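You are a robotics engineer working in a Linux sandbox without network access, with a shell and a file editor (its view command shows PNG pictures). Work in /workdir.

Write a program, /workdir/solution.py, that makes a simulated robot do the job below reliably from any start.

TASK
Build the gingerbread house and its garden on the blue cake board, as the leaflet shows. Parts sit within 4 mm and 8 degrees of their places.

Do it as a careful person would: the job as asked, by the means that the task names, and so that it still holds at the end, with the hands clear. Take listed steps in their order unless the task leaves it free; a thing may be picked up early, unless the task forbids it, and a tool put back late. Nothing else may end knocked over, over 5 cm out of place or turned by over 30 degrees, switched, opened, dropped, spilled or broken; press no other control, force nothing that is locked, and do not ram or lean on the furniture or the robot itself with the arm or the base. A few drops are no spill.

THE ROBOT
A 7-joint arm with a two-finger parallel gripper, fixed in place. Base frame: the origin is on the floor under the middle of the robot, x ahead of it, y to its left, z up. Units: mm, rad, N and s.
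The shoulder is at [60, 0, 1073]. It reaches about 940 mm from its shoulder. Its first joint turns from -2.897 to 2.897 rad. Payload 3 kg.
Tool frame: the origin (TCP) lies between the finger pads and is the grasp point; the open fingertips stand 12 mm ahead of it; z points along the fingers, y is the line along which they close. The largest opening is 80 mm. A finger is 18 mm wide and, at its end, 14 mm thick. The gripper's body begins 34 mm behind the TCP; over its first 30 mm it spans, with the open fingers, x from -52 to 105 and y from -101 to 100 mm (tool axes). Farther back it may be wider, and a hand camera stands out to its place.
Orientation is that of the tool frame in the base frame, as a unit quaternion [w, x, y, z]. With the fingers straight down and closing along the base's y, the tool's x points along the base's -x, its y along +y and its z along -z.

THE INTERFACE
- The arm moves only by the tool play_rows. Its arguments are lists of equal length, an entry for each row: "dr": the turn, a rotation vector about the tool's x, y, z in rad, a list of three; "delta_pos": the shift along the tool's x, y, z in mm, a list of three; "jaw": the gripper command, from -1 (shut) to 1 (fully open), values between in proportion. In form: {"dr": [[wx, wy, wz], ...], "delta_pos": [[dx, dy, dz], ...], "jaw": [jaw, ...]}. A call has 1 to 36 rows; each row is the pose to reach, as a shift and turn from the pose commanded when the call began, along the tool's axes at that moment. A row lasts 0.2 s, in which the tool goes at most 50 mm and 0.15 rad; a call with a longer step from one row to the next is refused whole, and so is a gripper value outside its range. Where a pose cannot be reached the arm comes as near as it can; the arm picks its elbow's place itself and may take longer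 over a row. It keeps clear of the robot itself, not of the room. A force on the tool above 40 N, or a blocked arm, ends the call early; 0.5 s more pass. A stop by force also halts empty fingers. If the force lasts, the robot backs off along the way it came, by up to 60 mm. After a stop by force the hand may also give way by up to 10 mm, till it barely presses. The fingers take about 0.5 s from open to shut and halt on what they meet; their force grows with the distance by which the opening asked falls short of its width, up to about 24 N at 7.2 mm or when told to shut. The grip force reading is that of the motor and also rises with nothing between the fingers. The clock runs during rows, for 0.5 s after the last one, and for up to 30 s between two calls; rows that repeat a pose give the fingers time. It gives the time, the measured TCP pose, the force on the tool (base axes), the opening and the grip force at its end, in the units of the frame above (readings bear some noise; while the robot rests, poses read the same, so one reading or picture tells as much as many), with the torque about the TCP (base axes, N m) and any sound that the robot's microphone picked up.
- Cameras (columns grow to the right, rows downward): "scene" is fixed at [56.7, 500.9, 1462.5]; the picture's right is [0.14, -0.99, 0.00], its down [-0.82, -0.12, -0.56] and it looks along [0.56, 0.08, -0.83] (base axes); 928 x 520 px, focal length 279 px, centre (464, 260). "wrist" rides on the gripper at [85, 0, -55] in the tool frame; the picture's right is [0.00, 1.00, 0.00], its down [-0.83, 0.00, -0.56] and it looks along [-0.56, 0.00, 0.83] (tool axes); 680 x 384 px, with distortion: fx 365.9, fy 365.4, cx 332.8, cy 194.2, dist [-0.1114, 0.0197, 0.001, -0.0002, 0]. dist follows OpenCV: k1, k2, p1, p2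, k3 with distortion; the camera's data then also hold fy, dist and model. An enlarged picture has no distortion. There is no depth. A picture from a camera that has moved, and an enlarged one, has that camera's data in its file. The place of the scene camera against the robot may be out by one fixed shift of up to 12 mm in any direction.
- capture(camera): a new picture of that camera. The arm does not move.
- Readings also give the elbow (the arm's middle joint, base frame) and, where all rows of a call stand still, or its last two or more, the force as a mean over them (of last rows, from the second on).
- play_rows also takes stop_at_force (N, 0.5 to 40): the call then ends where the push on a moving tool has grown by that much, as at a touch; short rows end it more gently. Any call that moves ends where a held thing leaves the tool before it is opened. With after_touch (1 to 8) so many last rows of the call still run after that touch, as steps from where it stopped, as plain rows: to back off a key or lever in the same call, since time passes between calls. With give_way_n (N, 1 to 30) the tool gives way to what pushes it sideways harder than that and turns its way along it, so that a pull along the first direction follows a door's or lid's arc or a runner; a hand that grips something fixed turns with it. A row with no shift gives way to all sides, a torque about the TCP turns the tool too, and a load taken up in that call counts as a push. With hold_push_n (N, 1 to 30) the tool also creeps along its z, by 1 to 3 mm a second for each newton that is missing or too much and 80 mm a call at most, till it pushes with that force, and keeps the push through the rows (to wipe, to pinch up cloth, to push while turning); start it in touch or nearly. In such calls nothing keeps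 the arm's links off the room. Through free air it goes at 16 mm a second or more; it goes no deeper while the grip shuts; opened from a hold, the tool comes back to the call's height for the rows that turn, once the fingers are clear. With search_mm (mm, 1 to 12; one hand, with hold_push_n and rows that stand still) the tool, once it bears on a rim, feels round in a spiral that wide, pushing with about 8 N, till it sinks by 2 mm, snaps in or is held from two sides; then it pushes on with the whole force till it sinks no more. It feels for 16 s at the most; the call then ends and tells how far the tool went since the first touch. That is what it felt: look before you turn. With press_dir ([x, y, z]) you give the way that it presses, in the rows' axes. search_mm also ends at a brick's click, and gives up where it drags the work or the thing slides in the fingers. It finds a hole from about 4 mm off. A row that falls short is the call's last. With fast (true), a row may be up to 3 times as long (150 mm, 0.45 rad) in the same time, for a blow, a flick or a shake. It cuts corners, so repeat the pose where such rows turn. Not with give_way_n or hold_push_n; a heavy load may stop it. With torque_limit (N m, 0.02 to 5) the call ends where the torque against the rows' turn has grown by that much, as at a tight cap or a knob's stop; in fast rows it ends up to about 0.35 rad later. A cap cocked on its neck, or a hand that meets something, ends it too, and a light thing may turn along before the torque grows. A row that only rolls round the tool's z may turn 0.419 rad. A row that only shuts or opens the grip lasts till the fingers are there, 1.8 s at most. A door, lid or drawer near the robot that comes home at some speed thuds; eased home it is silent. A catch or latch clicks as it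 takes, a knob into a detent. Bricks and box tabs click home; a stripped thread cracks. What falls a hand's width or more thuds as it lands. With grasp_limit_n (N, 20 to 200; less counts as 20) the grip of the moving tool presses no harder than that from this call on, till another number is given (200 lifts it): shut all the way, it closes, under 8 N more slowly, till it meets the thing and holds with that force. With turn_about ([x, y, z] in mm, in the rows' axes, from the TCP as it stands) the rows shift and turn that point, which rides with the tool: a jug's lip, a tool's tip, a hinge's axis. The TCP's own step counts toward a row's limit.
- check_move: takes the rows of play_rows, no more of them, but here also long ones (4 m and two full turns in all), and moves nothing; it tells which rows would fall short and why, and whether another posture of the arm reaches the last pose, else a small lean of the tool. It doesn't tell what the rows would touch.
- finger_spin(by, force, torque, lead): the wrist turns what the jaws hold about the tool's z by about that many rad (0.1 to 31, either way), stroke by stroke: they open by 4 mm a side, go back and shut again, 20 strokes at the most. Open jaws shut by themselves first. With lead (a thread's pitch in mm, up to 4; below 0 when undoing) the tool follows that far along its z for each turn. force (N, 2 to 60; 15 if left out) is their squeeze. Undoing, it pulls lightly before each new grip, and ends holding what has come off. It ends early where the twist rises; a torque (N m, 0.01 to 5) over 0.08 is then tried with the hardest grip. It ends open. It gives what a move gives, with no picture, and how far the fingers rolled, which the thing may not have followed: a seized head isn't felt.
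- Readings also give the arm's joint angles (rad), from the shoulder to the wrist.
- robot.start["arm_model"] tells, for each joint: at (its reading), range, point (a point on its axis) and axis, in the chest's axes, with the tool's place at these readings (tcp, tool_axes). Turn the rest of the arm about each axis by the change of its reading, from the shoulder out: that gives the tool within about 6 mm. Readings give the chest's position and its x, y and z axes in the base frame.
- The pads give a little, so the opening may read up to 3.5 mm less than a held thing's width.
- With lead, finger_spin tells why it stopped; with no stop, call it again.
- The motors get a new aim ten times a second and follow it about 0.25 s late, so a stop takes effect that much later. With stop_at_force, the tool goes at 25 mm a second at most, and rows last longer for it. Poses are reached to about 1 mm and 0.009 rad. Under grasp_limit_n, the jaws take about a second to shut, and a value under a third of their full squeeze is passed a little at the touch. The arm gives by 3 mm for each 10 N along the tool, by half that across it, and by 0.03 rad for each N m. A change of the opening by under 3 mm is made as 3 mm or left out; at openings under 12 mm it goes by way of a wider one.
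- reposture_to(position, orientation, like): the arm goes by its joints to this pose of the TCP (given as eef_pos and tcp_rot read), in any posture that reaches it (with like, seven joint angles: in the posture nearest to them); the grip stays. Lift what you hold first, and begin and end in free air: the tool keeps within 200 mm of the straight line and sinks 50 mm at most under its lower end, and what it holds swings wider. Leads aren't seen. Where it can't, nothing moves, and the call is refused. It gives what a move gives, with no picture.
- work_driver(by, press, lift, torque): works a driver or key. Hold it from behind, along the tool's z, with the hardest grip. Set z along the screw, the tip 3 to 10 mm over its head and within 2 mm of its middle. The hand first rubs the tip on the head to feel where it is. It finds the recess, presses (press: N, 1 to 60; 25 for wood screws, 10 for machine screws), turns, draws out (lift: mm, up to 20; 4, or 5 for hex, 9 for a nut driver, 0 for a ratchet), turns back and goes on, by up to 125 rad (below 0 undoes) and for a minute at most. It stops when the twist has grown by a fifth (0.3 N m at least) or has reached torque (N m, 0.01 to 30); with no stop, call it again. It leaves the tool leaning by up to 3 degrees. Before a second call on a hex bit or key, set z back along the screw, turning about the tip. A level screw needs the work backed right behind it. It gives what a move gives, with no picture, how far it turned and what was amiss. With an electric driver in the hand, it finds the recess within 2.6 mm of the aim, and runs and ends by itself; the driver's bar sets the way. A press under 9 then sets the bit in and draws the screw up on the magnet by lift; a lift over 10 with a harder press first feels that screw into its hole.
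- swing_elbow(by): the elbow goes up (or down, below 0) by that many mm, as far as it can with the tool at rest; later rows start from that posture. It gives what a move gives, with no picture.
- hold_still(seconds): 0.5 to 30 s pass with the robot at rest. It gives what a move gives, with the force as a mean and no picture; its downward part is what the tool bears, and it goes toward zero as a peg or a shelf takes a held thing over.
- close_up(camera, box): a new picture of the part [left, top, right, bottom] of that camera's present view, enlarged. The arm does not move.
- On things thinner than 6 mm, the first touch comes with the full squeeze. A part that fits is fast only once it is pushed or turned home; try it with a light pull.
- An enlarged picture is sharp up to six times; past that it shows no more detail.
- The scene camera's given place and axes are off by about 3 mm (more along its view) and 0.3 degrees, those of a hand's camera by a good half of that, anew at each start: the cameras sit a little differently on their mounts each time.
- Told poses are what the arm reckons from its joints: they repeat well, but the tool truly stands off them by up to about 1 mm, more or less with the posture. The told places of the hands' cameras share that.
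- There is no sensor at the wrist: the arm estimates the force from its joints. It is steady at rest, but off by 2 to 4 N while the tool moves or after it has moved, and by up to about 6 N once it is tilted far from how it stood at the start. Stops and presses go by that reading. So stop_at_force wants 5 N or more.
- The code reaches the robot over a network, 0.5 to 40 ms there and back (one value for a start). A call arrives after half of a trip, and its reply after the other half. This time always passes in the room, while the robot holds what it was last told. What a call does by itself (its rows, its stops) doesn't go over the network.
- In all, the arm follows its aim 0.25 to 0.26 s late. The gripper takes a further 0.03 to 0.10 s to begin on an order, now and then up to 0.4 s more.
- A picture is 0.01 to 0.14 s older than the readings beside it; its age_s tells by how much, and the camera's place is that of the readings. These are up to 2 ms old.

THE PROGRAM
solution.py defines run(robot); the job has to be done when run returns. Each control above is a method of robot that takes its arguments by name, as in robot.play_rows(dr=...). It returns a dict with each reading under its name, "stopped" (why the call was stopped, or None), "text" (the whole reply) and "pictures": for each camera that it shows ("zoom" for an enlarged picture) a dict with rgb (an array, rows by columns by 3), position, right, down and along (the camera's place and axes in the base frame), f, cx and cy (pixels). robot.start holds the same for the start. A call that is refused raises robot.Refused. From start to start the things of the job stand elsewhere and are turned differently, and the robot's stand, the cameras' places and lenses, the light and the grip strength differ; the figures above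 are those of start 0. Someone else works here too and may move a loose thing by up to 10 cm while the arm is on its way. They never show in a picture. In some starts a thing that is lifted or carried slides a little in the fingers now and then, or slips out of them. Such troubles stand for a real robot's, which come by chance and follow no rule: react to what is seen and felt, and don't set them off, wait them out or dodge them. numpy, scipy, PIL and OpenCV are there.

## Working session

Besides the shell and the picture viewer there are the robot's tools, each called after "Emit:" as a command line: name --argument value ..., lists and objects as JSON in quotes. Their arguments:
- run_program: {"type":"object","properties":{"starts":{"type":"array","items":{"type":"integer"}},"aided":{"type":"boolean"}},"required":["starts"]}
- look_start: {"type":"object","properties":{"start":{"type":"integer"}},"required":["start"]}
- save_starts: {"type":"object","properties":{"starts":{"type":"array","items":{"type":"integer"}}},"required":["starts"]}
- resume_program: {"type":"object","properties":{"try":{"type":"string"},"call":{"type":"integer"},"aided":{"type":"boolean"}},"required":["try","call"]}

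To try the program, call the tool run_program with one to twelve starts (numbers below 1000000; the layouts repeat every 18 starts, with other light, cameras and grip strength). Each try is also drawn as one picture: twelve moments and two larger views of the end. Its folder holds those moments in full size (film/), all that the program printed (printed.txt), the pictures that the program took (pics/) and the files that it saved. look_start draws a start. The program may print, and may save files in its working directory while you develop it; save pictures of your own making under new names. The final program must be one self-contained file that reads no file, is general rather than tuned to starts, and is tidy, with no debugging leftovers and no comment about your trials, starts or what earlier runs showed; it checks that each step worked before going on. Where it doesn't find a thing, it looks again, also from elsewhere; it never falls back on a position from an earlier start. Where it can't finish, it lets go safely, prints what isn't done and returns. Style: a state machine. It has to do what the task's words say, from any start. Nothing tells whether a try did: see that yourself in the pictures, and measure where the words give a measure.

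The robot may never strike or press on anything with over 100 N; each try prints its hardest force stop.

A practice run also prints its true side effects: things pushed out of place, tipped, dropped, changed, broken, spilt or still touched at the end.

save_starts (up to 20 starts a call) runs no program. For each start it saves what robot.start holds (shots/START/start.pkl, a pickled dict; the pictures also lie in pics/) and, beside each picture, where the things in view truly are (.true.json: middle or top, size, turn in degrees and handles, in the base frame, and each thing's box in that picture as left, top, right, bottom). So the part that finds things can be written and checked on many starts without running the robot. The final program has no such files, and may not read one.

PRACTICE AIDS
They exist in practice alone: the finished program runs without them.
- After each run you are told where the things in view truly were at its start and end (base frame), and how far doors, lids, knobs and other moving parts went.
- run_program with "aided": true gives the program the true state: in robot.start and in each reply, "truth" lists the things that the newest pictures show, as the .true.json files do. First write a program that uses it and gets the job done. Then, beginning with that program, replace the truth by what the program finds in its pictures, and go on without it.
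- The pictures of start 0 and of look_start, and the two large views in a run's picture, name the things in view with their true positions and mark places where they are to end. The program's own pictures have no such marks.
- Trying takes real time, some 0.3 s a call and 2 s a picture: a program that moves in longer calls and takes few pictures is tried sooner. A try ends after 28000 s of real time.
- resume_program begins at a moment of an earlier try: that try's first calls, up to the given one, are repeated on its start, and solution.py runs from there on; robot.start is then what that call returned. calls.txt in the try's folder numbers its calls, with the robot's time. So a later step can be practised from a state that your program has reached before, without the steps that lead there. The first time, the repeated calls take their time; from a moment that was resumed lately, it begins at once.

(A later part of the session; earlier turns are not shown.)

```bash
cd /workdir && cat src/f_table.py; cat dev/wrap.py
```

```text
# ------------------------------------------------------------------------------ the table

LOOSE_PARTS = ('roof', 'roof', 'chimney', 'orange gumdrop', 'purple gumdrop', 'yellow gumdrop')
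RESTING_LEVELS = (TABLE_TOP + 2, RACK_TOP + 2, RACK_TOP + 12)
LOOSE_LEVELS = (TABLE_TOP + 1.3, TRAY_FLOOR + 1.1)  # from close by, every level looks a little high
SEEN = 0.42     # the support from which a fit is believed

# How far a body's pose may be off, as twists in its own frame.
FLAT = (8, 8, 0, 0, 0, 0.08)
SNUG = (1, 1, 0.2, 0.008, 0.003, 0.02)
SHIFTED = (4, 4, 2, 0.003, 0.003, 0.1)
FREE = (4, 4, 4, 0.1, 0.1, 0.1)
ANYHOW = [(FREE, 9, 0)]


def fits_for(part):
    """The ways to fit a part from a guess: spread, reach, and the credit for keeping to the guess."""
    return [(FREE, 7, 0.04)] if part.kind.squat else [(SNUG, 3, 0.07), (SHIFTED, 7, 0.04), *ANYHOW]


def levelled(T, height):
    return pose((*T[:2, 3], height), Z * heading(T[:3, 0]))


class Table:
    """What stands on the table and where, as far as the pictures have shown it."""

    def __init__(self):
        self.board, self.leaflet = Body(board_shape()), Body(leaflet_shape())
        self.rack, self.tray = Body(rack_shape()), Body(tray_shape())
        self.levels = {self.board: BOARD_TOP, self.leaflet: TABLE_TOP, self.rack: RACK_TOP, self.tray: TABLE_TOP}
        self.parts = [Part(name, self.rack.T @ pose((x, y, 0)), self.rack)
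                      for name, (_, _, places) in RACK_SLOTS.items() for x, y in places]
        self.parts += map(Part, LOOSE_PARTS)
        self.bodies = [TABLE, *self.levels, *self.parts]
        self.cloth = np.zeros((0, 3))

    def riders(self, body):
        return [part for part in self.parts if part.carrier is body]

    def others(self, body):
        return [other for other in self.bodies if other is not body]

    def under(self, point):
        """The board or the rack, if the point is over one of them."""
        bases = [self.board, self.rack]
        return [*bases, None][cast(bases, point + Z * 50, -Z[None])[1][0]]

    def way_out(self, part):
        """The first shifts that lift a part, if need be out from under an overhang; None if it is pinned down."""
        others = [other for other in self.parts if other is not part]
        least, loose = min(clearance(part, others, 0), -0.5) - 1.5, part.rise * 16

        def free(*shifts):
            stops = np.cumsum([0 * Z, *shifts], 0)
            return all(clearance(Body(part.shape, shifted(part.T, at)), others, 0) > least
                       for start, end in zip(stops, stops[1:]) for at in np.linspace(start, end, 8))

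        if not free(loose, Z * 70):
            for distance, up, yaw in itertools.product((15, 30, 45), (loose, loose / 3), ALL_ROUND[::2]):
                aside = apply(turned(Z, yaw), X * distance)
                if free(up, aside, Z * 80) and free(up, 1.4 * aside):
                    return [up, 1.4 * aside, Z * 41 - up]
        return [loose, Z * 25] if free(loose) else None

    def map_cloth(self, views):
        """Notes the points at which the views show nothing but the bare table cloth."""
        grid = np.mgrid[-760:760:8, -760:760:8, :1].transpose(3, 1, 2, 0)[0] + [*SHOULDER[:2], TABLE_TOP]
        bare = np.zeros(grid.shape[:2], np.uint8)
        for view in views:
            pixels, _ = view.project(grid)
            bare |= view.holds(pixels, 3) & (likeness(tones(view.sample(pixels)), CLOTH) > 0.5)
        self.cloth = grid[cv2.erode(bare, np.ones((3, 3))) > 0]

    def vacant(self, part, seats):
        """The seats that nothing else is near."""
        others = [body for body in self.bodies if body not in (part, TABLE, self.tray)]
        return [seat for seat in seats
                if clearance(Body(part.shape, seat.T), [body for body in others if body is not seat.base], 13) > 12]

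    def beds(self, part, share):
        """Free places on the tray or the cloth for a part that stands (share 0), lies (1), or is let go in between."""
        turns = [pose(turn=np.multiply(share, fall)) for fall in part.kind.falls[:None if share else 1]]
        yaws = [yaw for yaw in ALL_ROUND[::2] if share or yaw < 2 * np.pi / part.kind.symmetry]
        rests = [turned(Z, yaw) @ lying(part.shape, pose(-apply(turn, part.shape.centre) * [1, 1, 0]) @ turn, 0)
                 for turn in turns for yaw in yaws]
        outlines = np.array([apply(rest, part.shape.wires[::3]) for rest in rests]) * [1, 1, 0]
        floor = apply(self.tray.T, np.mgrid[-92:93:8, -136:137:8, 4:5].reshape(3, -1).T)
        flat = KDTree(np.vstack([self.cloth, floor]))
        things = [apply(body.T, body.shape.corners) for body in (self.leaflet, *self.parts) if body is not part]
        room = KDTree(np.vstack(things)).query(flat.data)[0]
        merits = np.minimum(room, 110) - np.abs(np.linalg.norm((flat.data - SHOULDER)[:, :2], axis=1) - 540) / 3
        spots, beds = [], []
        for spot in flat.data[np.argsort(-merits)[:2500:2]]:
            if len(spots) < 14 and all(np.linalg.norm(spot - other) > 40 for other in spots):
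                fitting = flat.query(outlines + spot)[0].max(1) < 6
                if fitting.mean() >= 0.5:
                    spots.append(spot)
                    beds += [shifted(rest, spot) for rest in itertools.compress(rests, fitting)]
        return self.vacant(part, [Seat(part.name, TABLE, inverse(TABLE.T) @ T, [Gate(10, 2)], rim=False, way=T[2, :3],
                                       cost=2 + (gap(T, self.board.T)[0] / 330) ** 4) for T in beds])

    def slots(self, part):
        """The free slots of the rack that a part fits into."""
        length, width, _ = RACK_SLOTS.get(part.name, (np.inf, np.inf, None))
        return self.vacant(part, [Seat(part.name, self.rack, pose((x, y, 0)), [Gate(11, 4.5)])
                                  for half_x, half_y, places in RACK_SLOTS.values()
                                  if half_x >= length and half_y >= width for x, y in places])

    def parking(self, part):
        """Free places where a part can stand for a while."""
        return self.slots(part) + self.beds(part, 0.2 * (part.fallen and part.kind.stout))

    def locate(self, body, views, middle, within):
        """Searches the views for an upright body within a distance of a point; tells whether it is there."""
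        group = [body, *self.riders(body)]
        known = [other for other in self.bodies if other not in group]
        yaws = np.linspace(-np.pi, np.pi, 100)
        if body is self.leaflet:
            yaws = bearing(middle) - np.pi / 2 + yaws / 4.5
        rests = [pose(Z * self.levels.get(body, TABLE_TOP + 2), Z * yaw) for yaw in yaws]
        spread = FLAT if body in self.levels else (5, 5, 2, 0, 0, 0.1)
        found = [(0, body.T)]
        for merit, body.T in Clues(group, views, known, middle, within).search(rests):
            support = fit(body, views, known, spread, np.clip(body.shape.radius / 7, 6, 20), group[1:])
            if support > SEEN:
                found.append((support * merit, body.T))
        body.T = max(found, key=lambda pair: pair[0])[1]
        return len(found) > 1

    def trials(self, part, views, guesses, fits):
        """Fits a part from each guess in each way, and tells the credit and the pose that come of it.

        An upright pose gets the benefit of the doubt; one that runs into other things or floats does not."""
        others = self.others(part)
        for guess, (spread, reach, credit) in itertools.product(guesses, fits):
            part.T = guess
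            credit += fit(part, views, others, spread, reach) - 0.06 * part.fallen
            room, cores = clearance(part, others, 10), apply(part.T, part.shape.centres)
            buried = any(other.shape.distance(apply(inverse(other.T), cores), 0) < -1 for other in others)
            yield credit - 0.1 * max(-room - 2.5, 0) - 0.02 * max(room - 3, 0) - buried, part.T

    def adopt(self, part, credit, T):
        """Puts a part in a pose if that is credible, and tells whether it is."""
        if part.kind.symmetry > 2:
            T = T @ turned(Z, heading(T[2]) - np.pi / 2)    # a round part's x is kept level
        part.put(*((T, self.under(apply(T, part.shape.centre))) if credit > SEEN else (NOWHERE, None)))
        return credit > SEEN

    def confirm(self, part, views, guess):
        """Puts a part where the views show it close to a guess; tells whether they do."""
        return self.adopt(part, *max(self.trials(part, views, [guess], fits_for(part)), key=lambda pair: pair[0]))

    def identify(self, part, views, guesses, middle, within):
        """Finds how a part stands or lies, near a guess or within a distance of a point; tells whether it is there."""
        clues = Clues([part], views, self.others(part), middle, within)

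        def sightings(turns, tumbling, wanted):
            rests = [turned(Z, CHANCE.uniform(0, 2 * np.pi)) @ lying(part.shape, pose(turn=turn), level)
                     for turn in turns for level in RESTING_LEVELS]
            return [T for _, T in clues.search(rests, tumbling, wanted)]

        def best(found):
            credits, gains = np.array([credit for credit, _ in found]), clues.scores(np.array([T for _, T in found]))[0]
            return found[np.argmax(credits + (credits > SEEN) + 0.3 * np.maximum(gains, 0) / max(gains.max(), 0.02))]

        upright, on_face = [0 * X] * 60, [ON_FACE] * 60
        askew = (sightings(upright, True, 2) + sightings(on_face, True, 2)
                 + sightings(Rotation.random(170, CHANCE).as_rotvec(), True, 4))
        found = [(0, NOWHERE), *self.trials(part, views, guesses + sightings(upright, False, 2), fits_for(part)),
                 *self.trials(part, views, askew, ANYHOW)]
        core = pose(np.average(part.shape.centres, 0, part.shape.radii ** 3))
        flips = [best(found)[1] @ core @ pose(turn=np.pi * axis) @ inverse(core) for axis in (0 * X, X, Y, Z)]
        return self.adopt(part, *best([*found, *self.trials(part, views, flips, ANYHOW)]))

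    def follow(self, body, views, reach=4):
        """Refits the board, the rack or the tray; tells whether it is where it was taken to be."""
        before = body.T = levelled(body.T, self.levels[body])
        spread = (reach / 2, reach / 2, 0.5, 0.001, 0.001, reach / 300)
        if fit(body, views, self.bodies, spread, reach, self.riders(body)) < SEEN:
            body.T = before
            return False
        return True

    def refit(self, part, views, spread, reach):
        """Refits a part; tells whether it is where it was taken to be."""
        before = part.T
        if fit(part, views, self.bodies, spread, reach) < SEEN:
            part.T = before
            return False
        return True

    def refit_loose(self, part, views):
        """Refits a loose part, which stands level unless it rests on a rim."""
        if not self.refit(part, views, (3, 3, 2, 0.06, 0.06, 0.08), 6):
            return False
        free = part.T
        part.T = levelled(free, min(LOOSE_LEVELS, key=lambda level: abs(level - free[2, 3])))
        distance, angle = gap(part.T, free)
        if distance > 3 or angle > 0.07 or not self.refit(part, views, (1, 1, 0.5, 0.003, 0.003, 0.04), 3):
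            part.T = free
        return True

    def refit_held(self, part, squash, views, pads, caught):
        """Refits the part in the fingers if it has clearly slid or swung between the pads.

        Once it has caught on something, a small gain is believed too, if the fit is clean."""
        shape = part.shape.squashed(inverse(part.T) @ pads, squash)

        def attempt(slide, spread):
            body = Body(shape, shifted(part.T, -Z * slide))
            return fit(body, views, self.others(part), spread, 4, frame=pads), body.T

        as_held, _ = attempt(0, (0.05, 0.1, 0.05, 0.0005, 0.0005, 0.0005))
        swung = (0.5, 0.25, 1.5, part.kind.rock, 0.03, 0.004)
        support, T = max((attempt(slide, swung) for slide in (0, -4, 4, 8, 12)),
                         key=lambda found: found[0] - 0.004 * gap(part.T, found[1])[0])
        if support > 0.6 and support - as_held > min(0.06, 0.6 * (1 - support) if caught else 1):
            part.T = T

# ======================= development wrapper =======================
import pickle as _pk, time as _time, traceback as _tb, base64 as _b64
_LOG, _CUR = [], {'call': 0, 'state': '', 'truth': None, 'job': None, 'time': 0}
def _r(T): t = twist(T); return '[%.1f %.1f %.1f|%.1f %.1f %.1f]' % (*t[:3], *np.degrees(t[3:]))
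def _name(b):
    t = _CUR['job'].table
    return getattr(b, 'name', None) or {id(t.board): 'board', id(t.rack): 'rack', id(t.tray): 'tray', id(t.leaflet): 'leaflet'}.get(id(b), '?')
def _say(*a):
    _LOG.append(('say', ' '.join(str(x) for x in a)))
class _Proxy:
    def __init__(self, robot): self.r, self.start, self.Refused = robot, robot.start, robot.Refused
    def __getattr__(self, name):
        def call(**k):
            _CUR['call'] += 1; t = _time.time()
            try: rep = getattr(self.r, name)(**k)
            except self.r.Refused as e:
                _say('   REFUSED', name, str(e)[:200]); raise
            if rep.get('truth'): _CUR['truth'] = rep['truth']
            _CUR['time'] = rep.get('time_s', _CUR['time'])
            _LOG.append(('call', _CUR['call'], name, k, {a: b for a, b in rep.items() if a != 'pictures'}, _time.time() - t))
            if name == 'check_move':
                if 'would fall short' in rep: _say('   short', str(rep['would fall short'])[:160])
            elif name != 'close_up':
                _say('   #%d %s n%d d%s f%s w%.1f g%.0f %s' % (_CUR['call'], name[:4], len(k.get('jaw', [])), np.round(k.get('delta_pos', [[0]])[-1], 1).tolist(), rep['force'], rep['width'], rep['grasp_force'], (rep['stopped'] or '')[:90] + str(rep.get('heard', '') or '')))
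            return rep
        return call
def _snap(job):
    B = job.table.bodies; idx = {id(b): i for i, b in enumerate(B)}; idx[id(job.arm.hand)] = -1
    return [(b.local.copy(), idx[id(b.carrier)] if b.carrier else None, b.T.copy()) for b in B]
_look, _fit, _locate = Arm.look, fit, Table.locate
def _look2(self, camera='wrist', box=None):
    v = _look(self, camera, box); v.id = _CUR['call']
    _LOG.append(('view', v.id, v.T.copy(), v.focal, v.middle, self.T.copy(), self.width, self.gains, _CUR['state'], _snap(_CUR['job']), _CUR['truth']))
    return v
Arm.look = _look2
def _truth_err(b):
    c = b.centre; best = min(_CUR['truth'] or [], key=lambda t: np.linalg.norm(c - t['centre']), default=None)
    if best is None or np.linalg.norm(c - best['centre']) > 12: return ''
    return ' err%s %.0f t%s' % (np.round(c - best['centre'], 1).tolist(), np.degrees(wrapped(2 * (heading(b.T[:3, 0]) - rad(best['yaw']))) / 2), best['tilt'])
def fit(body, views, others, spread, reach, riders=(), frame=None):
    before = body.T; s = _fit(body, views, others, spread, reach, riders, frame)
    if not _CUR.get('quiet'):
        F = before if frame is None else frame
        _say('  fit %s %s %.2f %s%s' % (_name(body), [v.id for v in views], s, _r(inverse(F) @ body.T @ inverse(before) @ F), _truth_err(body)))
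        _LOG.append(('fit', _name(body), _CUR['job'].table.bodies.index(body), [v.id for v in views], s, before, np.array(spread), reach, frame, _snap(_CUR['job'])))
    _CUR['best'] = max(_CUR.get('best', 0), s); _CUR.setdefault('all', []).append(s)
    return s
def _locate2(self, body, *a, **k):
    _CUR['quiet'], _CUR['best'] = True, 0; ok = _locate(self, body, *a, **k); _CUR['quiet'] = False
    _say('  locate', _name(body), [v.id for v in a[0]], ok, '%.2f' % _CUR['best'], _r(body.T), _truth_err(body)); return ok
Table.locate = _locate2
_refit_held = Table.refit_held
def _rh(self, part, squash, views, pads, caught):
    before = part.T; _CUR['quiet'], _CUR['best'], _CUR['all'] = True, 0, []; r = _refit_held(self, part, squash, views, pads, caught); _CUR['quiet'] = False
    _say('  held', part.name, [v.id for v in views], 'as %.2f best %.2f' % (_CUR['all'][0], _CUR['best']), 'MOVED ' + _r(inverse(pads) @ part.T @ inverse(before) @ pads) if gap(before, part.T)[0] > 0.01 else '', _truth_err(part)); return r
Table.refit_held = _rh
def _id2(self, _identify, part, views, *a):
    _CUR['quiet'], _CUR['best'], _CUR['all'] = True, 0, []; ok = _identify(self, part, views, *a); _CUR['quiet'] = False
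    seat = _CUR['job'].plan.seated if _CUR['job'].plan else NOWHERE
    _say('  ident', part.name, [v.id for v in views], ok, np.round(_CUR['all'][:3] + [_CUR['best']], 2).tolist(), _r(inverse(seat) @ part.T) if gap(seat, part.T)[0] < 20 else 'at' + _r(part.T), _truth_err(part))
    _LOG.append(('fit', part.name, self.bodies.index(part), [v.id for v in views], _CUR['best'], part.T, None, 0, None, _snap(_CUR['job']))); return ok
Table.identify = lambda self, *a, f=Table.identify: _id2(self, f, *a)
Table.confirm = lambda self, *a, f=Table.confirm: _id2(self, f, *a)
def _state(job):
    P = job.table.parts; S = [s for st in job.steps for s in st]; plan = job.plan
    d = dict(snap=_snap(job), seats=[(P.index(s.part) if s.part else None, s.tries) for s in S], corr=job.arm.correction, cloth=job.table.cloth.astype(np.int16) if len(_LOG) and _CUR['state'] in ('choose', 'seek') else None, gains=job.arm.gains, opening=job.arm.opening, plan=None)
    if plan: d['plan'] = {**vars(plan), 'part': P.index(plan.part), 'seat': S.index(plan.seat) if plan.seat in S else 0, 'grip': vars(plan.grip)}
    return _pk.loads(_pk.dumps(d))
def _restore(job, d):
    B, P, S = job.table.bodies, job.table.parts, [s for st in job.steps for s in st]
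    for b, (local, c, _) in zip(B, d['snap']): b.carrier, b.local = (None if c is None else job.arm.hand if c < 0 else B[c]), local
    for s, (p, n) in zip(S, d['seats']): s.part, s.tries = (None if p is None else P[p]), n
    job.arm.correction, job.arm.gains, job.arm.opening = d['corr'], d['gains'], d['opening']
    job.table.cloth = d['cloth'].astype(float) if d.get('cloth') is not None else job.table.cloth; job.part = P[d['plan']['part']] if d['plan'] else None
    job.gates = list(S[d['plan']['seat']].gates) if d['plan'] else []
    if d['plan']: p = d['plan']; p.pop('drop', 0); job.plan = Plan(**{**p, 'part': P[p['part']], 'seat': S[p['seat']], 'grip': Grip(**p['grip'])})
def run(robot):
    job = _CUR['job'] = Job(_Proxy(robot)); state = job.find_board; t0 = _time.time(); _CUR['truth'] = robot.start.get('truth')
    if _RESUME:
        name, _CUR['call'], d = _pk.loads(_b64.b64decode(_RESUME)); _restore(job, d); state = getattr(job, name)
    try:
        while state:
            n = _CUR['state'] = state.__name__; p = job.plan
            extra = ''
            if n == 'approach': extra = '%s grip %s%s open %.0f/%.0f try %d' % (p.part.name, _r(p.grip.pose @ inverse(pointing(0))), ' LEAN%.0f' % np.degrees(twist(p.grip.tipped)[3]) if p.grip.span > p.grip.width else '', p.pick_opening, p.place_opening, p.seat.tries)
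            if n in ('release', 'check'): extra = p.part.name + ' off ' + _r(inverse(p.seated) @ p.part.T)
            _say('%s @%d t%.0f real%.0f %s' % (n.upper(), _CUR['call'], _CUR['time'], _time.time() - t0, extra))
            _LOG.append(('state', n, _CUR['call'], _state(job)))
            if n == 'choose' and sum(bool(s.part) for st in job.steps for s in st) >= _STOP: break
            state = state()
    except Exception:
        print(_tb.format_exc()[-900:]); _say(_tb.format_exc())
    finally:
        _LOG.append(('state', 'end', _CUR['call'], _state(job)))
        _pk.dump(_LOG, open('log.pkl', 'wb')); open('trace.txt', 'w').write('\n'.join(e[1] for e in _LOG if e[0] == 'say') + '\n')
        print('real %.0f s, sim %.0f s, calls %d' % (_time.time() - t0, _CUR['time'], _CUR['call']))
```

```bash
cd /workdir && cat src/c_vision.py
```

```text
# ------------------------------------------------------------------------------ vision

# The tone of each material in white light.
TONES = np.float32([
    (4.80, 0.00, 0.00), (4.55, -0.42, -0.04), (4.05, 1.00, -0.02), (4.30, 0.56, -0.06),
    (3.75, -0.06, -0.45), (4.15, 0.37, -0.51), (4.40, 0.39, 0.23), (3.60, 0.48, 0.02),
    (3.85, 1.16, 0.42), (4.40, 1.48, -0.61), (4.25, -0.20, 0.65), (4.30, 1.58, -0.18),
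    (4.60, 0.02, -0.14), (4.85, 0.17, -0.03), (3.65, 0.00, 0.00), (4.65, -0.02, 0.00), (4.80, 0.00, 0.00)])
TO_TONES = np.float32([[1 / 3, 1, 0.5], [1 / 3, 0, -1], [1 / 3, -1, 0.5]])
TONE_WEIGHTS = np.float32([
    np.linalg.inv(np.diag([0.55, 0.1, 0.04]) ** 2 + np.outer(hue, hue) * 0.17 ** 2 + np.eye(3) * (hue @ hue) * 0.04 ** 2)
    for hue in TONES * [0, 1, 1]])
TABLE = Body(Shape([block(-600, 1500, -600, 1500, -100, 0, CLOTH)]), pose((0, 0, TABLE_TOP)))
CHANCE = np.random.default_rng(0)


def tones(rgb):
    """Log brightness and two log colour ratios; shade changes only the first."""
    return np.log(np.asarray(rgb, np.float32) + 6) @ TO_TONES


def likeness(seen, material, slack=1.7):
    """How well tones agree with the colour of a material, from 0 to 1."""
    off = seen - TONES[material]
    return np.exp(-0.5 * ((off[..., None, :] @ TONE_WEIGHTS[material])[..., 0, :] * off).sum(-1) / slack ** 2)


class View:
    """A picture without distortion, the pose of the camera, and the hand as it stood."""

    def __init__(self, picture, hand, correction=np.eye(4), gains=(1, 1, 1)):
        axes = Rotation.from_matrix(np.c_[picture['right'], picture['down'], picture['along']])
        self.told = pose(picture['position'], axes.as_matrix())
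        self.hand = hand
        self.focal = picture['f']
        self.middle = np.array([picture['cx'], picture['cy']])
        self.rgb = picture['rgb']
        self.size = np.array(self.rgb.shape[1::-1])
        self.adjust(correction, gains)

    def adjust(self, correction, gains):
        self.T = self.told @ correction
        self.smooth = cv2.GaussianBlur(self.rgb.astype(np.float32), (0, 0), 0.7) * np.float32(gains)

    @property
    def origin(self):
        return self.T[:3, 3]

    def project(self, points):
        """The pixels of points of the base frame, and their depths."""
        local = (points - self.origin) @ self.T[:3, :3]
        depth = np.maximum(local[..., 2], 1e-3)
        return self.middle + self.focal * local[..., :2] / depth[..., None], depth

    def rays(self, pixels):
        flat = (pixels - self.middle) / self.focal
        return unit(np.c_[flat, np.ones(len(flat))]) @ self.T[:3, :3].T

    def on_level(self, pixels, height):
        """The points at this height that the pixels show."""
        rays = self.rays(pixels)
        return self.origin + rays * ((height - self.origin[2]) / np.minimum(rays[:, 2], -1e-3))[:, None]

    def holds(self, pixels, margin=0):
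        return ((pixels > margin) & (pixels < self.size - margin)).all(-1)

    def sample(self, pixels):
        grid = np.float32(pixels - 0.5)
        return cv2.remap(self.smooth, grid[..., 0], grid[..., 1], cv2.INTER_LINEAR, borderMode=cv2.BORDER_REPLICATE)

    def compare(self, bodies, step):
        """A grid of pixels, the tones seen there, and the material and the distance that should be there."""
        grid = np.mgrid[step // 2:self.size[1]:step, step // 2:self.size[0]:step][::-1].transpose(1, 2, 0) + 0.5
        depth, _, material, _ = cast([self.hand, *bodies], self.origin, self.rays(grid.reshape(-1, 2)))
        without_icing = cv2.erode(self.smooth, np.ones((3, 3)))[step // 2::step, step // 2::step]
        return grid, tones(without_icing), material.reshape(grid.shape[:2]), depth.reshape(grid.shape[:2])


class Marks:
    """The points of a body's edges and icing lines that a view should show, each with the
    places across it at which the picture does show such an edge or line."""

    CHOICES = 5

    def __init__(self, view, body, others, reach, count=700):
        self.view, self.body = view, body
        shape, bodies = body.shape, [body, view.hand] + [other for other in others if other is not body]
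        eye = apply(inverse(body.T), view.origin)
        facing = np.einsum('ijk,ik->ij', shape.edges[:, 2:], unit(eye - shape.edges[:, 0]))
        sharp = (shape.edges[:, 2] * shape.edges[:, 3]).sum(1) < 0.6
        grounded = (shape.edges[:, :2, 2] == 0).all(1)
        edges = np.flatnonzero((facing.max(1) > 0) & ((facing.min(1) <= 0) | sharp | grounded))
        lines = np.flatnonzero((shape.lines[:, 2] * unit(eye - shape.lines[:, 0])).sum(1) > 0.3)
        self.source = np.r_[edges, len(shape.edges) + lines]
        pieces = np.vstack([shape.edges[edges, :2], shape.lines[lines, :2]])
        total = np.linalg.norm(pieces[:, 1] - pieces[:, 0], axis=1).sum()
        piece, share = along_pieces(pieces, max(0.7, total / (2.5 * count)))
        course = pieces[piece, 1] - pieces[piece, 0]
        points = pieces[piece, 0] + share[:, None] * course
        pixels, depth = view.project(apply(body.T, points))
        tangents = view.project(apply(body.T, points + 0.1 * unit(course)))[0] - pixels
        scale = depth / view.focal
        kept = np.flatnonzero(view.holds(pixels, 5) & (np.linalg.norm(tangents, axis=1) * scale > 0.015))
        normals = unit(tangents[kept]) @ np.array([[0, 1], [-1, 0]])
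        aside = normals * (0.35 / scale[kept])[:, None]
        spots = np.vstack([pixels[kept], pixels[kept] - aside, pixels[kept] + aside])
        met, owner, material, normal = (a.reshape(3, len(kept), *a.shape[1:])
                                        for a in cast(bodies, view.origin, view.rays(spots)))
        distance = np.linalg.norm(points[kept] - eye, axis=1)
        is_line = piece[kept] >= len(edges)
        differ = material[1] != material[2]
        folded = ((normal[1] * normal[2]).sum(1) < 0.6) | (np.abs(np.minimum(met[1], 1e4) - np.minimum(met[2], 1e4)) > 6)
        own = (owner[1:] == 0).any(0) & (met[1:].max(0) > distance - 3)
        shown = (met[0] > distance - 0.4) & np.where(is_line, (owner == 0).all(0), own & (differ | folded))
        kept, normals = kept[shown], normals[shown]
        self.source, self.share = self.source[piece[kept]], share[kept]
        self.points, self.pixels, self.normals, self.scale = points[kept], pixels[kept], normals, scale[kept]
        self.is_line, self.sides = is_line[shown], material[1:, shown]
        self.own_side = (owner[1:] == 0)[:, shown]
        self.striped = (self.sides == CANDY) & (np.abs(unit(course[kept])[:, 2]) > 0.9)     # but its ends are white
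        self.weights = np.where(self.is_line | differ[shown], 1.0, 0.25)
        # The marks of one edge share its error, so a long edge tells little more than a short one.
        self.shares = 1 / (1 + np.bincount(self.source)[self.source] / 15) if len(kept) else np.zeros(0)
        self.outward = (self.own_side[0] * 1.0 - self.own_side[1]) * ~self.is_line
        self.offsets, self.qualities = self._candidates(reach)

    def __len__(self):
        return len(self.points)

    def _edge_quality(self, before, after, sides):
        """How well the tones on the two sides of each place suit an edge between these materials."""
        (first, second), own = sides[..., None], self.own_side[..., None]
        weigh = np.float32([0.5, 1, 1])
        step, expected = (after - before) * weigh, (TONES[second] - TONES[first]) * weigh
        height, extent = np.linalg.norm(step, axis=-1), np.linalg.norm(expected, axis=-1)
        known = (first != second) & (np.minimum(first, second) >= 0)
        agreement = np.clip((unit(step) * unit(expected)).sum(-1), 0, 1) ** 2
        as_expected = known * agreement * np.clip(height / np.maximum(0.5 * extent, 0.08), 0, 1)
        inside = (own[0] * likeness(before, first) + own[1] * likeness(after, second)) / np.maximum(own.sum(0), 1)
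        outside = np.where(own[0], likeness(after, first), likeness(before, second))
        anyhow = np.where(first == second, np.clip(height / 0.08, 0, 1) * np.sqrt(outside),
                          np.clip(height / 0.25, 0, 1) * (1 - 0.8 * outside) * np.where(known, 0.5, 0.9))
        return np.sqrt(inside) * np.maximum(as_expected, anyhow)

    def _candidates(self, reach):
        """For each point, the best offsets along its normal in mm, and their qualities."""
        if not len(self):
            return np.zeros((2, 0, self.CHOICES))
        stride = np.maximum(0.8, 0.12 / self.scale)
        half = int(np.clip(reach / np.median(stride * self.scale), 4, 90))
        steps = np.arange(-half - 12, half + 13)
        pixels = self.pixels[:, None] + self.normals[:, None] * (stride[:, None] * steps)[..., None]
        tangents = self.normals[:, None, ::-1] * [1.5, -1.5]
        colours = sum(self.view.sample(pixels + k * tangents) for k in (-1, 0, 1)) / 3
        profile = tones(colours)
        rows, inner = np.arange(len(self))[:, None], np.arange(11, len(steps) - 11)[None]

        def at(shift, values=profile):
            return values[rows, inner + shift]

        before, after = (at(-2) + at(-3) + at(-4)) / 3, (at(2) + at(3) + at(4)) / 3
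        quality = self._edge_quality(before, after, self.sides)
        if self.striped.any():
            on_stripe = self._edge_quality(before, after, np.where(self.striped, RED, self.sides))
            quality = np.maximum(quality, on_stripe)
        slope = np.linalg.norm(at(1, colours) + at(2, colours) - at(-1, colours) - at(-2, colours), axis=-1)

        width = np.clip(np.round(1.7 / (stride * self.scale)), 2, 11).astype(int)[:, None]
        core = (at(0) + at(width // 3) + at(-(width // 3)) + at(width // 2) + at(-(width // 2)))[..., 0] / 5
        flanks, first = (at(width), at(-width)), self.sides[0][:, None]
        ridge = core - np.maximum(flanks[0][..., 0], flanks[1][..., 0])
        icing = np.clip(ridge / np.where(first == PINK, 0.08, 0.3), 0, 1) \
            * np.sqrt(np.maximum(likeness(flanks[0], first), likeness(flanks[1], first)))
        quality = np.where(self.is_line[:, None], icing, quality)
        slope = np.where(self.is_line[:, None], core - (flanks[0] + flanks[1])[..., 0] / 2, slope)

        left, middle, right = slope[:, :-2], slope[:, 1:-1], slope[:, 2:]
        peaks = (middle >= left) & (middle > right) & self.view.holds(pixels[:, 12:-12], 3)
        quality = quality[:, 1:-1] * peaks
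        places = steps[12:-12] + np.clip(0.5 * (right - left) / np.maximum(2 * middle - left - right, 1e-6), -1, 1)
        best = np.argsort(-quality, axis=1)[:, :self.CHOICES]
        return places[rows, best] * (stride * self.scale)[:, None], quality[rows, best]

    def rates(self, pivot):
        """How far each point moves across its edge for a small twist of the body about the pivot."""
        points = apply(self.body.T, self.points)
        local = apply(inverse(self.view.T), points)
        across = np.c_[self.normals, -(self.normals * local[:, :2]).sum(1) / local[:, 2]]
        across = across @ self.view.T[:3, :3].T @ pivot[:3, :3]
        return np.c_[across, np.cross(apply(inverse(pivot), points), across)]


class Evidence:
    """The marks of several bodies and views, to be explained by one small change."""

    def __init__(self, marks):
        self.offsets = np.vstack([m.offsets for m in marks])
        self.weights = np.concatenate([m.weights for m in marks])
        self.qualities = np.vstack([m.qualities for m in marks]) * self.weights[:, None]
        self.shares = np.concatenate([m.shares for m in marks])
        self.blur = 0.6 * np.concatenate([m.scale for m in marks])

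    def agreement(self, moves, tolerance):
        """How well each candidate of each mark agrees with these moves of the marks."""
        misses = (self.offsets - moves[..., None]) / np.hypot(tolerance, self.blur)[:, None]
        return self.qualities * np.exp(-0.5 * misses ** 2)

    def explain(self, rates, spread, spent, reach):
        """The change that explains the marks best, given its usual spread and how much of it is spent."""
        change = np.zeros(len(spread))
        if reach > 2.5:
            stride = np.minimum(spread, 0.5 * reach / np.sqrt((rates ** 2).mean(0) + 1e-12))
            tries = CHANCE.normal(size=(500, len(spread))) * stride * np.linspace(0, 1, 500)[:, None] ** 0.3
            gains = [self.agreement(rates @ attempt, reach / 7).max(1).sum() for attempt in tries]
            change = tries[np.argmax(gains - 0.5 * (((tries + spent) / spread) ** 2).sum(1))]
        rows = np.arange(len(rates))
        for tolerance in np.geomspace(max(reach / 5, 0.5), max(reach / 15, 0.3), 7):
            agreement = self.agreement(rates @ change, tolerance)
            best = agreement.argmax(1)
            weighted = rates.T * agreement[rows, best] * self.shares / (2 * (tolerance ** 2 + self.blur ** 2))
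            change = np.linalg.solve(weighted @ rates + np.diag(spread ** -2.0),
                                     weighted @ self.offsets[rows, best] - spent / spread ** 2)
        return change

    def support(self, moves):
        """The share of the marks that the pictures bear out."""
        return np.minimum(self.agreement(moves, 0.6).max(1) / 0.5, self.weights).sum() / (self.weights.sum() + 5)


def fit(body, views, others, spread, reach, riders=(), frame=None):
    """Moves a body to where the views show it and its riders, and tells how well they bear it out.

    spread is the usual error of its pose as a twist in the frame, by default its own;
    reach is how far its edges may be off."""
    # The seventh unknown is how much fatter than its shape the body looks.
    spread = np.r_[np.maximum(spread, 1e-6), 0.3]
    frame = body.T if frame is None else frame
    anchor, spent = inverse(body.T) @ frame, np.zeros(7)
    while True:
        marks = [Marks(view, shown, [*others, body, *riders], reach, 700 if shown is body else 100)
                 for view in views for shown in (body, *riders)]
        if sum(map(len, marks)) < 8:
            return 0.0
        pivot, evidence = body.T @ anchor, Evidence(marks)
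        rates = np.vstack([np.c_[m.rates(pivot), m.outward] for m in marks])
        change = evidence.explain(rates, spread, spent, reach)
        body.T = squared(pivot @ pose(change[:3], change[3:6]) @ inverse(anchor))
        spent[:6] = twist(inverse(frame) @ body.T @ anchor)
        if reach <= 2.5:
            return evidence.support(rates @ change)
        reach = max(reach / 2.5, 2)


def calibrate(board, views, others):
    """Fits the board and the camera's seat on the hand together; returns the camera's correction."""
    spread = np.r_[5, 5, 0.02, [3] * 3, [0.006] * 3, np.tile([0.4] * 3 + [0.001] * 3, len(views))]
    spent = np.zeros(len(spread))
    for reach in (8, 5, 3, 2, 2):
        marks = [Marks(view, board, others, reach, 500) for view in views]
        blocks = []
        for index, m in enumerate(marks):
            own = np.zeros((len(m), len(views), 6))
            own[:, index] = -m.rates(m.view.T)
            blocks.append(np.c_[m.rates(board.T)[:, [0, 1, 5]], own[:, index], own.reshape(len(m), 6 * len(views))])
        change = Evidence(marks).explain(np.vstack(blocks), spread, spent, reach)
        spent += change
        board.T = board.T @ pose((*change[:2], 0), Z * change[2])
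        correction = pose(spent[3:6], spent[6:9])
        for view, wobble in zip(views, spent[9:].reshape(-1, 6)):
            view.T = view.told @ correction @ pose(wobble[:3], wobble[3:])
    return correction


def white_balance(board, views):
    """The gains of red, green and blue that give the board its usual tone."""
    seen = np.vstack([seen[material == BLUE] for _, seen, material, _ in (view.compare([board], 6) for view in views)])
    return np.exp((TONES[BLUE] - np.median(seen, 0)) @ np.linalg.inv(TO_TONES))


def probes(bodies, count=400):
    """Points all over a group of bodies, in the first one's frame, with the way they face and their material."""
    back = inverse(bodies[0].T)
    group = [Body(body.shape, back @ body.T) for body in bodies]
    corners = np.vstack([apply(body.T, body.shape.corners) for body in group])
    found = []
    for way in unit(np.array([way for way in itertools.product((-1, 0, 1), repeat=3) if any(way)], float)):
        origin = corners.mean(0) + 2000 * way
        rays = unit(CHANCE.uniform(corners.min(0), corners.max(0), (500, 3)) - origin)
        depth, _, material, normal = cast(group, origin, rays)
        hit = material >= 0
        found.append(np.c_[origin + rays[hit] * depth[hit, None], unit(normal[hit] + way), material[hit]])
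    found = np.vstack(found)
    materials = found[:, 6].astype(int)
    share = np.bincount(materials)[materials] ** -0.6
    chosen = CHANCE.choice(len(found), count, False, share / share.sum())
    return found[chosen, :3], found[chosen, 3:6], materials[chosen]


class Clues:
    """The colours of a group of bodies, as far as the views show them near a point and the known bodies do not
    explain them."""

    STEP = 2

    def __init__(self, group, views, known, middle, within):
        self.shape, self.views = group[0].shape, views
        self.points, self.ways, materials = probes(group)
        self.kinds, self.kind = np.unique(materials, return_inverse=True)
        self.grids, self.gains, self.depths = zip(*(self._chart(view, known, middle, within) for view in views))

    def _chart(self, view, known, middle, within):
        grid, seen, material, depth = view.compare(known, self.STEP)
        explained = np.maximum(likeness(seen, material) * (material >= 0), 0.25)
        gains = np.array([likeness(seen, kind, 1.3) - explained for kind in self.kinds])
        if list(self.kinds) == [CANDY]:
            # Much else is white too; a candy stick is told by the red stripes that go with it.
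            stripes = np.maximum(likeness(seen, RED), likeness(seen, PINK)) - explained
            patch = np.ones([round(16 * view.focal / np.linalg.norm(view.origin - middle) / self.STEP)] * 2)
            both = np.minimum(cv2.dilate(gains[0], patch), cv2.dilate(stripes, patch))
            gains[0] = np.minimum(2 * np.minimum(np.maximum(gains[0], stripes), both), 0.75)
        ground = view.on_level(grid.reshape(-1, 2), RACK_TOP).reshape(seen.shape)
        return grid, np.minimum(gains, np.linalg.norm((ground - middle)[..., :2], axis=-1) < within), depth

    def scores(self, poses):
        """How much the group would explain in each of the poses, and how much of it would show."""
        turns = poses[:, :3, :3].transpose(0, 2, 1)
        spots, facing = self.points @ turns + poses[:, None, :3, 3], self.ways @ turns
        total, showing = 0, 0
        for view, gains, depth in zip(self.views, self.gains, self.depths):
            pixels, distance = view.project(spots)[0], np.linalg.norm(view.origin - spots, axis=-1)
            column, row = np.moveaxis(np.clip(pixels, 0, view.size - 2).astype(int) // self.STEP, -1, 0)
            shown = view.holds(pixels, 2) & (distance < depth[row, column] + 8)
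            frontal = shown * np.maximum((facing * (view.origin - spots)).sum(-1) / distance, 0) ** 2
            total, showing = total + (frontal * gains[self.kind, row, column]).mean(1), showing + frontal.mean(1)
        return total, showing

    def _first_tries(self, rests, count):
        """Batches of poses, each of which lays one probe on a pixel of its colour."""
        for view, grid, gains in zip(self.views, self.grids, self.gains):
            for index in np.flatnonzero((gains > 0.3).any((1, 2)) & (self.kinds != WHITE)):
                poses = CHANCE.choice(rests, count)
                points = CHANCE.choice(self.points[self.kind == index], count)
                offsets = np.einsum('ijk,ik->ij', poses[:, :3, :3], points) + poses[:, :3, 3]
                spots = view.on_level(CHANCE.choice(grid[gains[index] > 0.3], count), offsets[:, 2])
                poses[:, :3, 3] += spots - offsets
                yield poses

    def _distinct(self, poses, scores, wanted):
        """The indices of the best poses that are unlike each other."""
        centres, chosen = poses[:, :3, :3] @ self.shape.centre + poses[:, :3, 3], []
        for index in np.argsort(-scores):
            apart = np.linalg.norm(centres[chosen] - centres[index], axis=1) > self.shape.radius / 2
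            if (apart | ((poses[chosen, :3, :3] * poses[index, :3, :3]).sum((1, 2)) < 2.6)).all():
                chosen.append(index)
            if len(chosen) == wanted:
                break
        return chosen

    def search(self, rests, tumbling=False, wanted=4):
        """The poses that explain the most, each with a merit of 1 at the most.

        They come from the rests, poses at the origin, by shifts and turns on the level, or by any if tumbling."""
        batches = list(self._first_tries(np.array(rests), 500))
        if not batches:
            return []
        poses, scores = np.vstack(batches), np.concatenate([self.scores(batch)[0] for batch in batches])
        poses = poses[self._distinct(poses, scores, 3 * wanted)]
        spread = np.repeat([self.shape.radius, 1.5], 3) * [1, 1, tumbling / 2, tumbling, tumbling, 1]
        for stride in np.geomspace(0.25, 0.015, 24 if tumbling else 10):
            steps = CHANCE.normal(size=(24 * len(poses), 6)) * spread * stride
            steps[::24] = 0
            near = np.repeat(poses, 24, 0)
            centres = near[:, :3, :3] @ self.shape.centre + near[:, :3, 3] + steps[:, :3]
            near[:, :3, :3] = Rotation.from_rotvec(steps[:, 3:]).as_matrix() @ near[:, :3, :3]
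            near[:, :3, 3] = centres - near[:, :3, :3] @ self.shape.centre
            scores = self.scores(near)[0].reshape(-1, 24)
            poses, scores = near[24 * np.arange(len(poses)) + scores.argmax(1)], scores.max(1)
        return [(merit, poses[index]) for index in self._distinct(poses, scores, wanted)
                for merit in [1 - 0.5 * (scores.max() - scores[index]) / max(scores.max(), 0.02)]]
```

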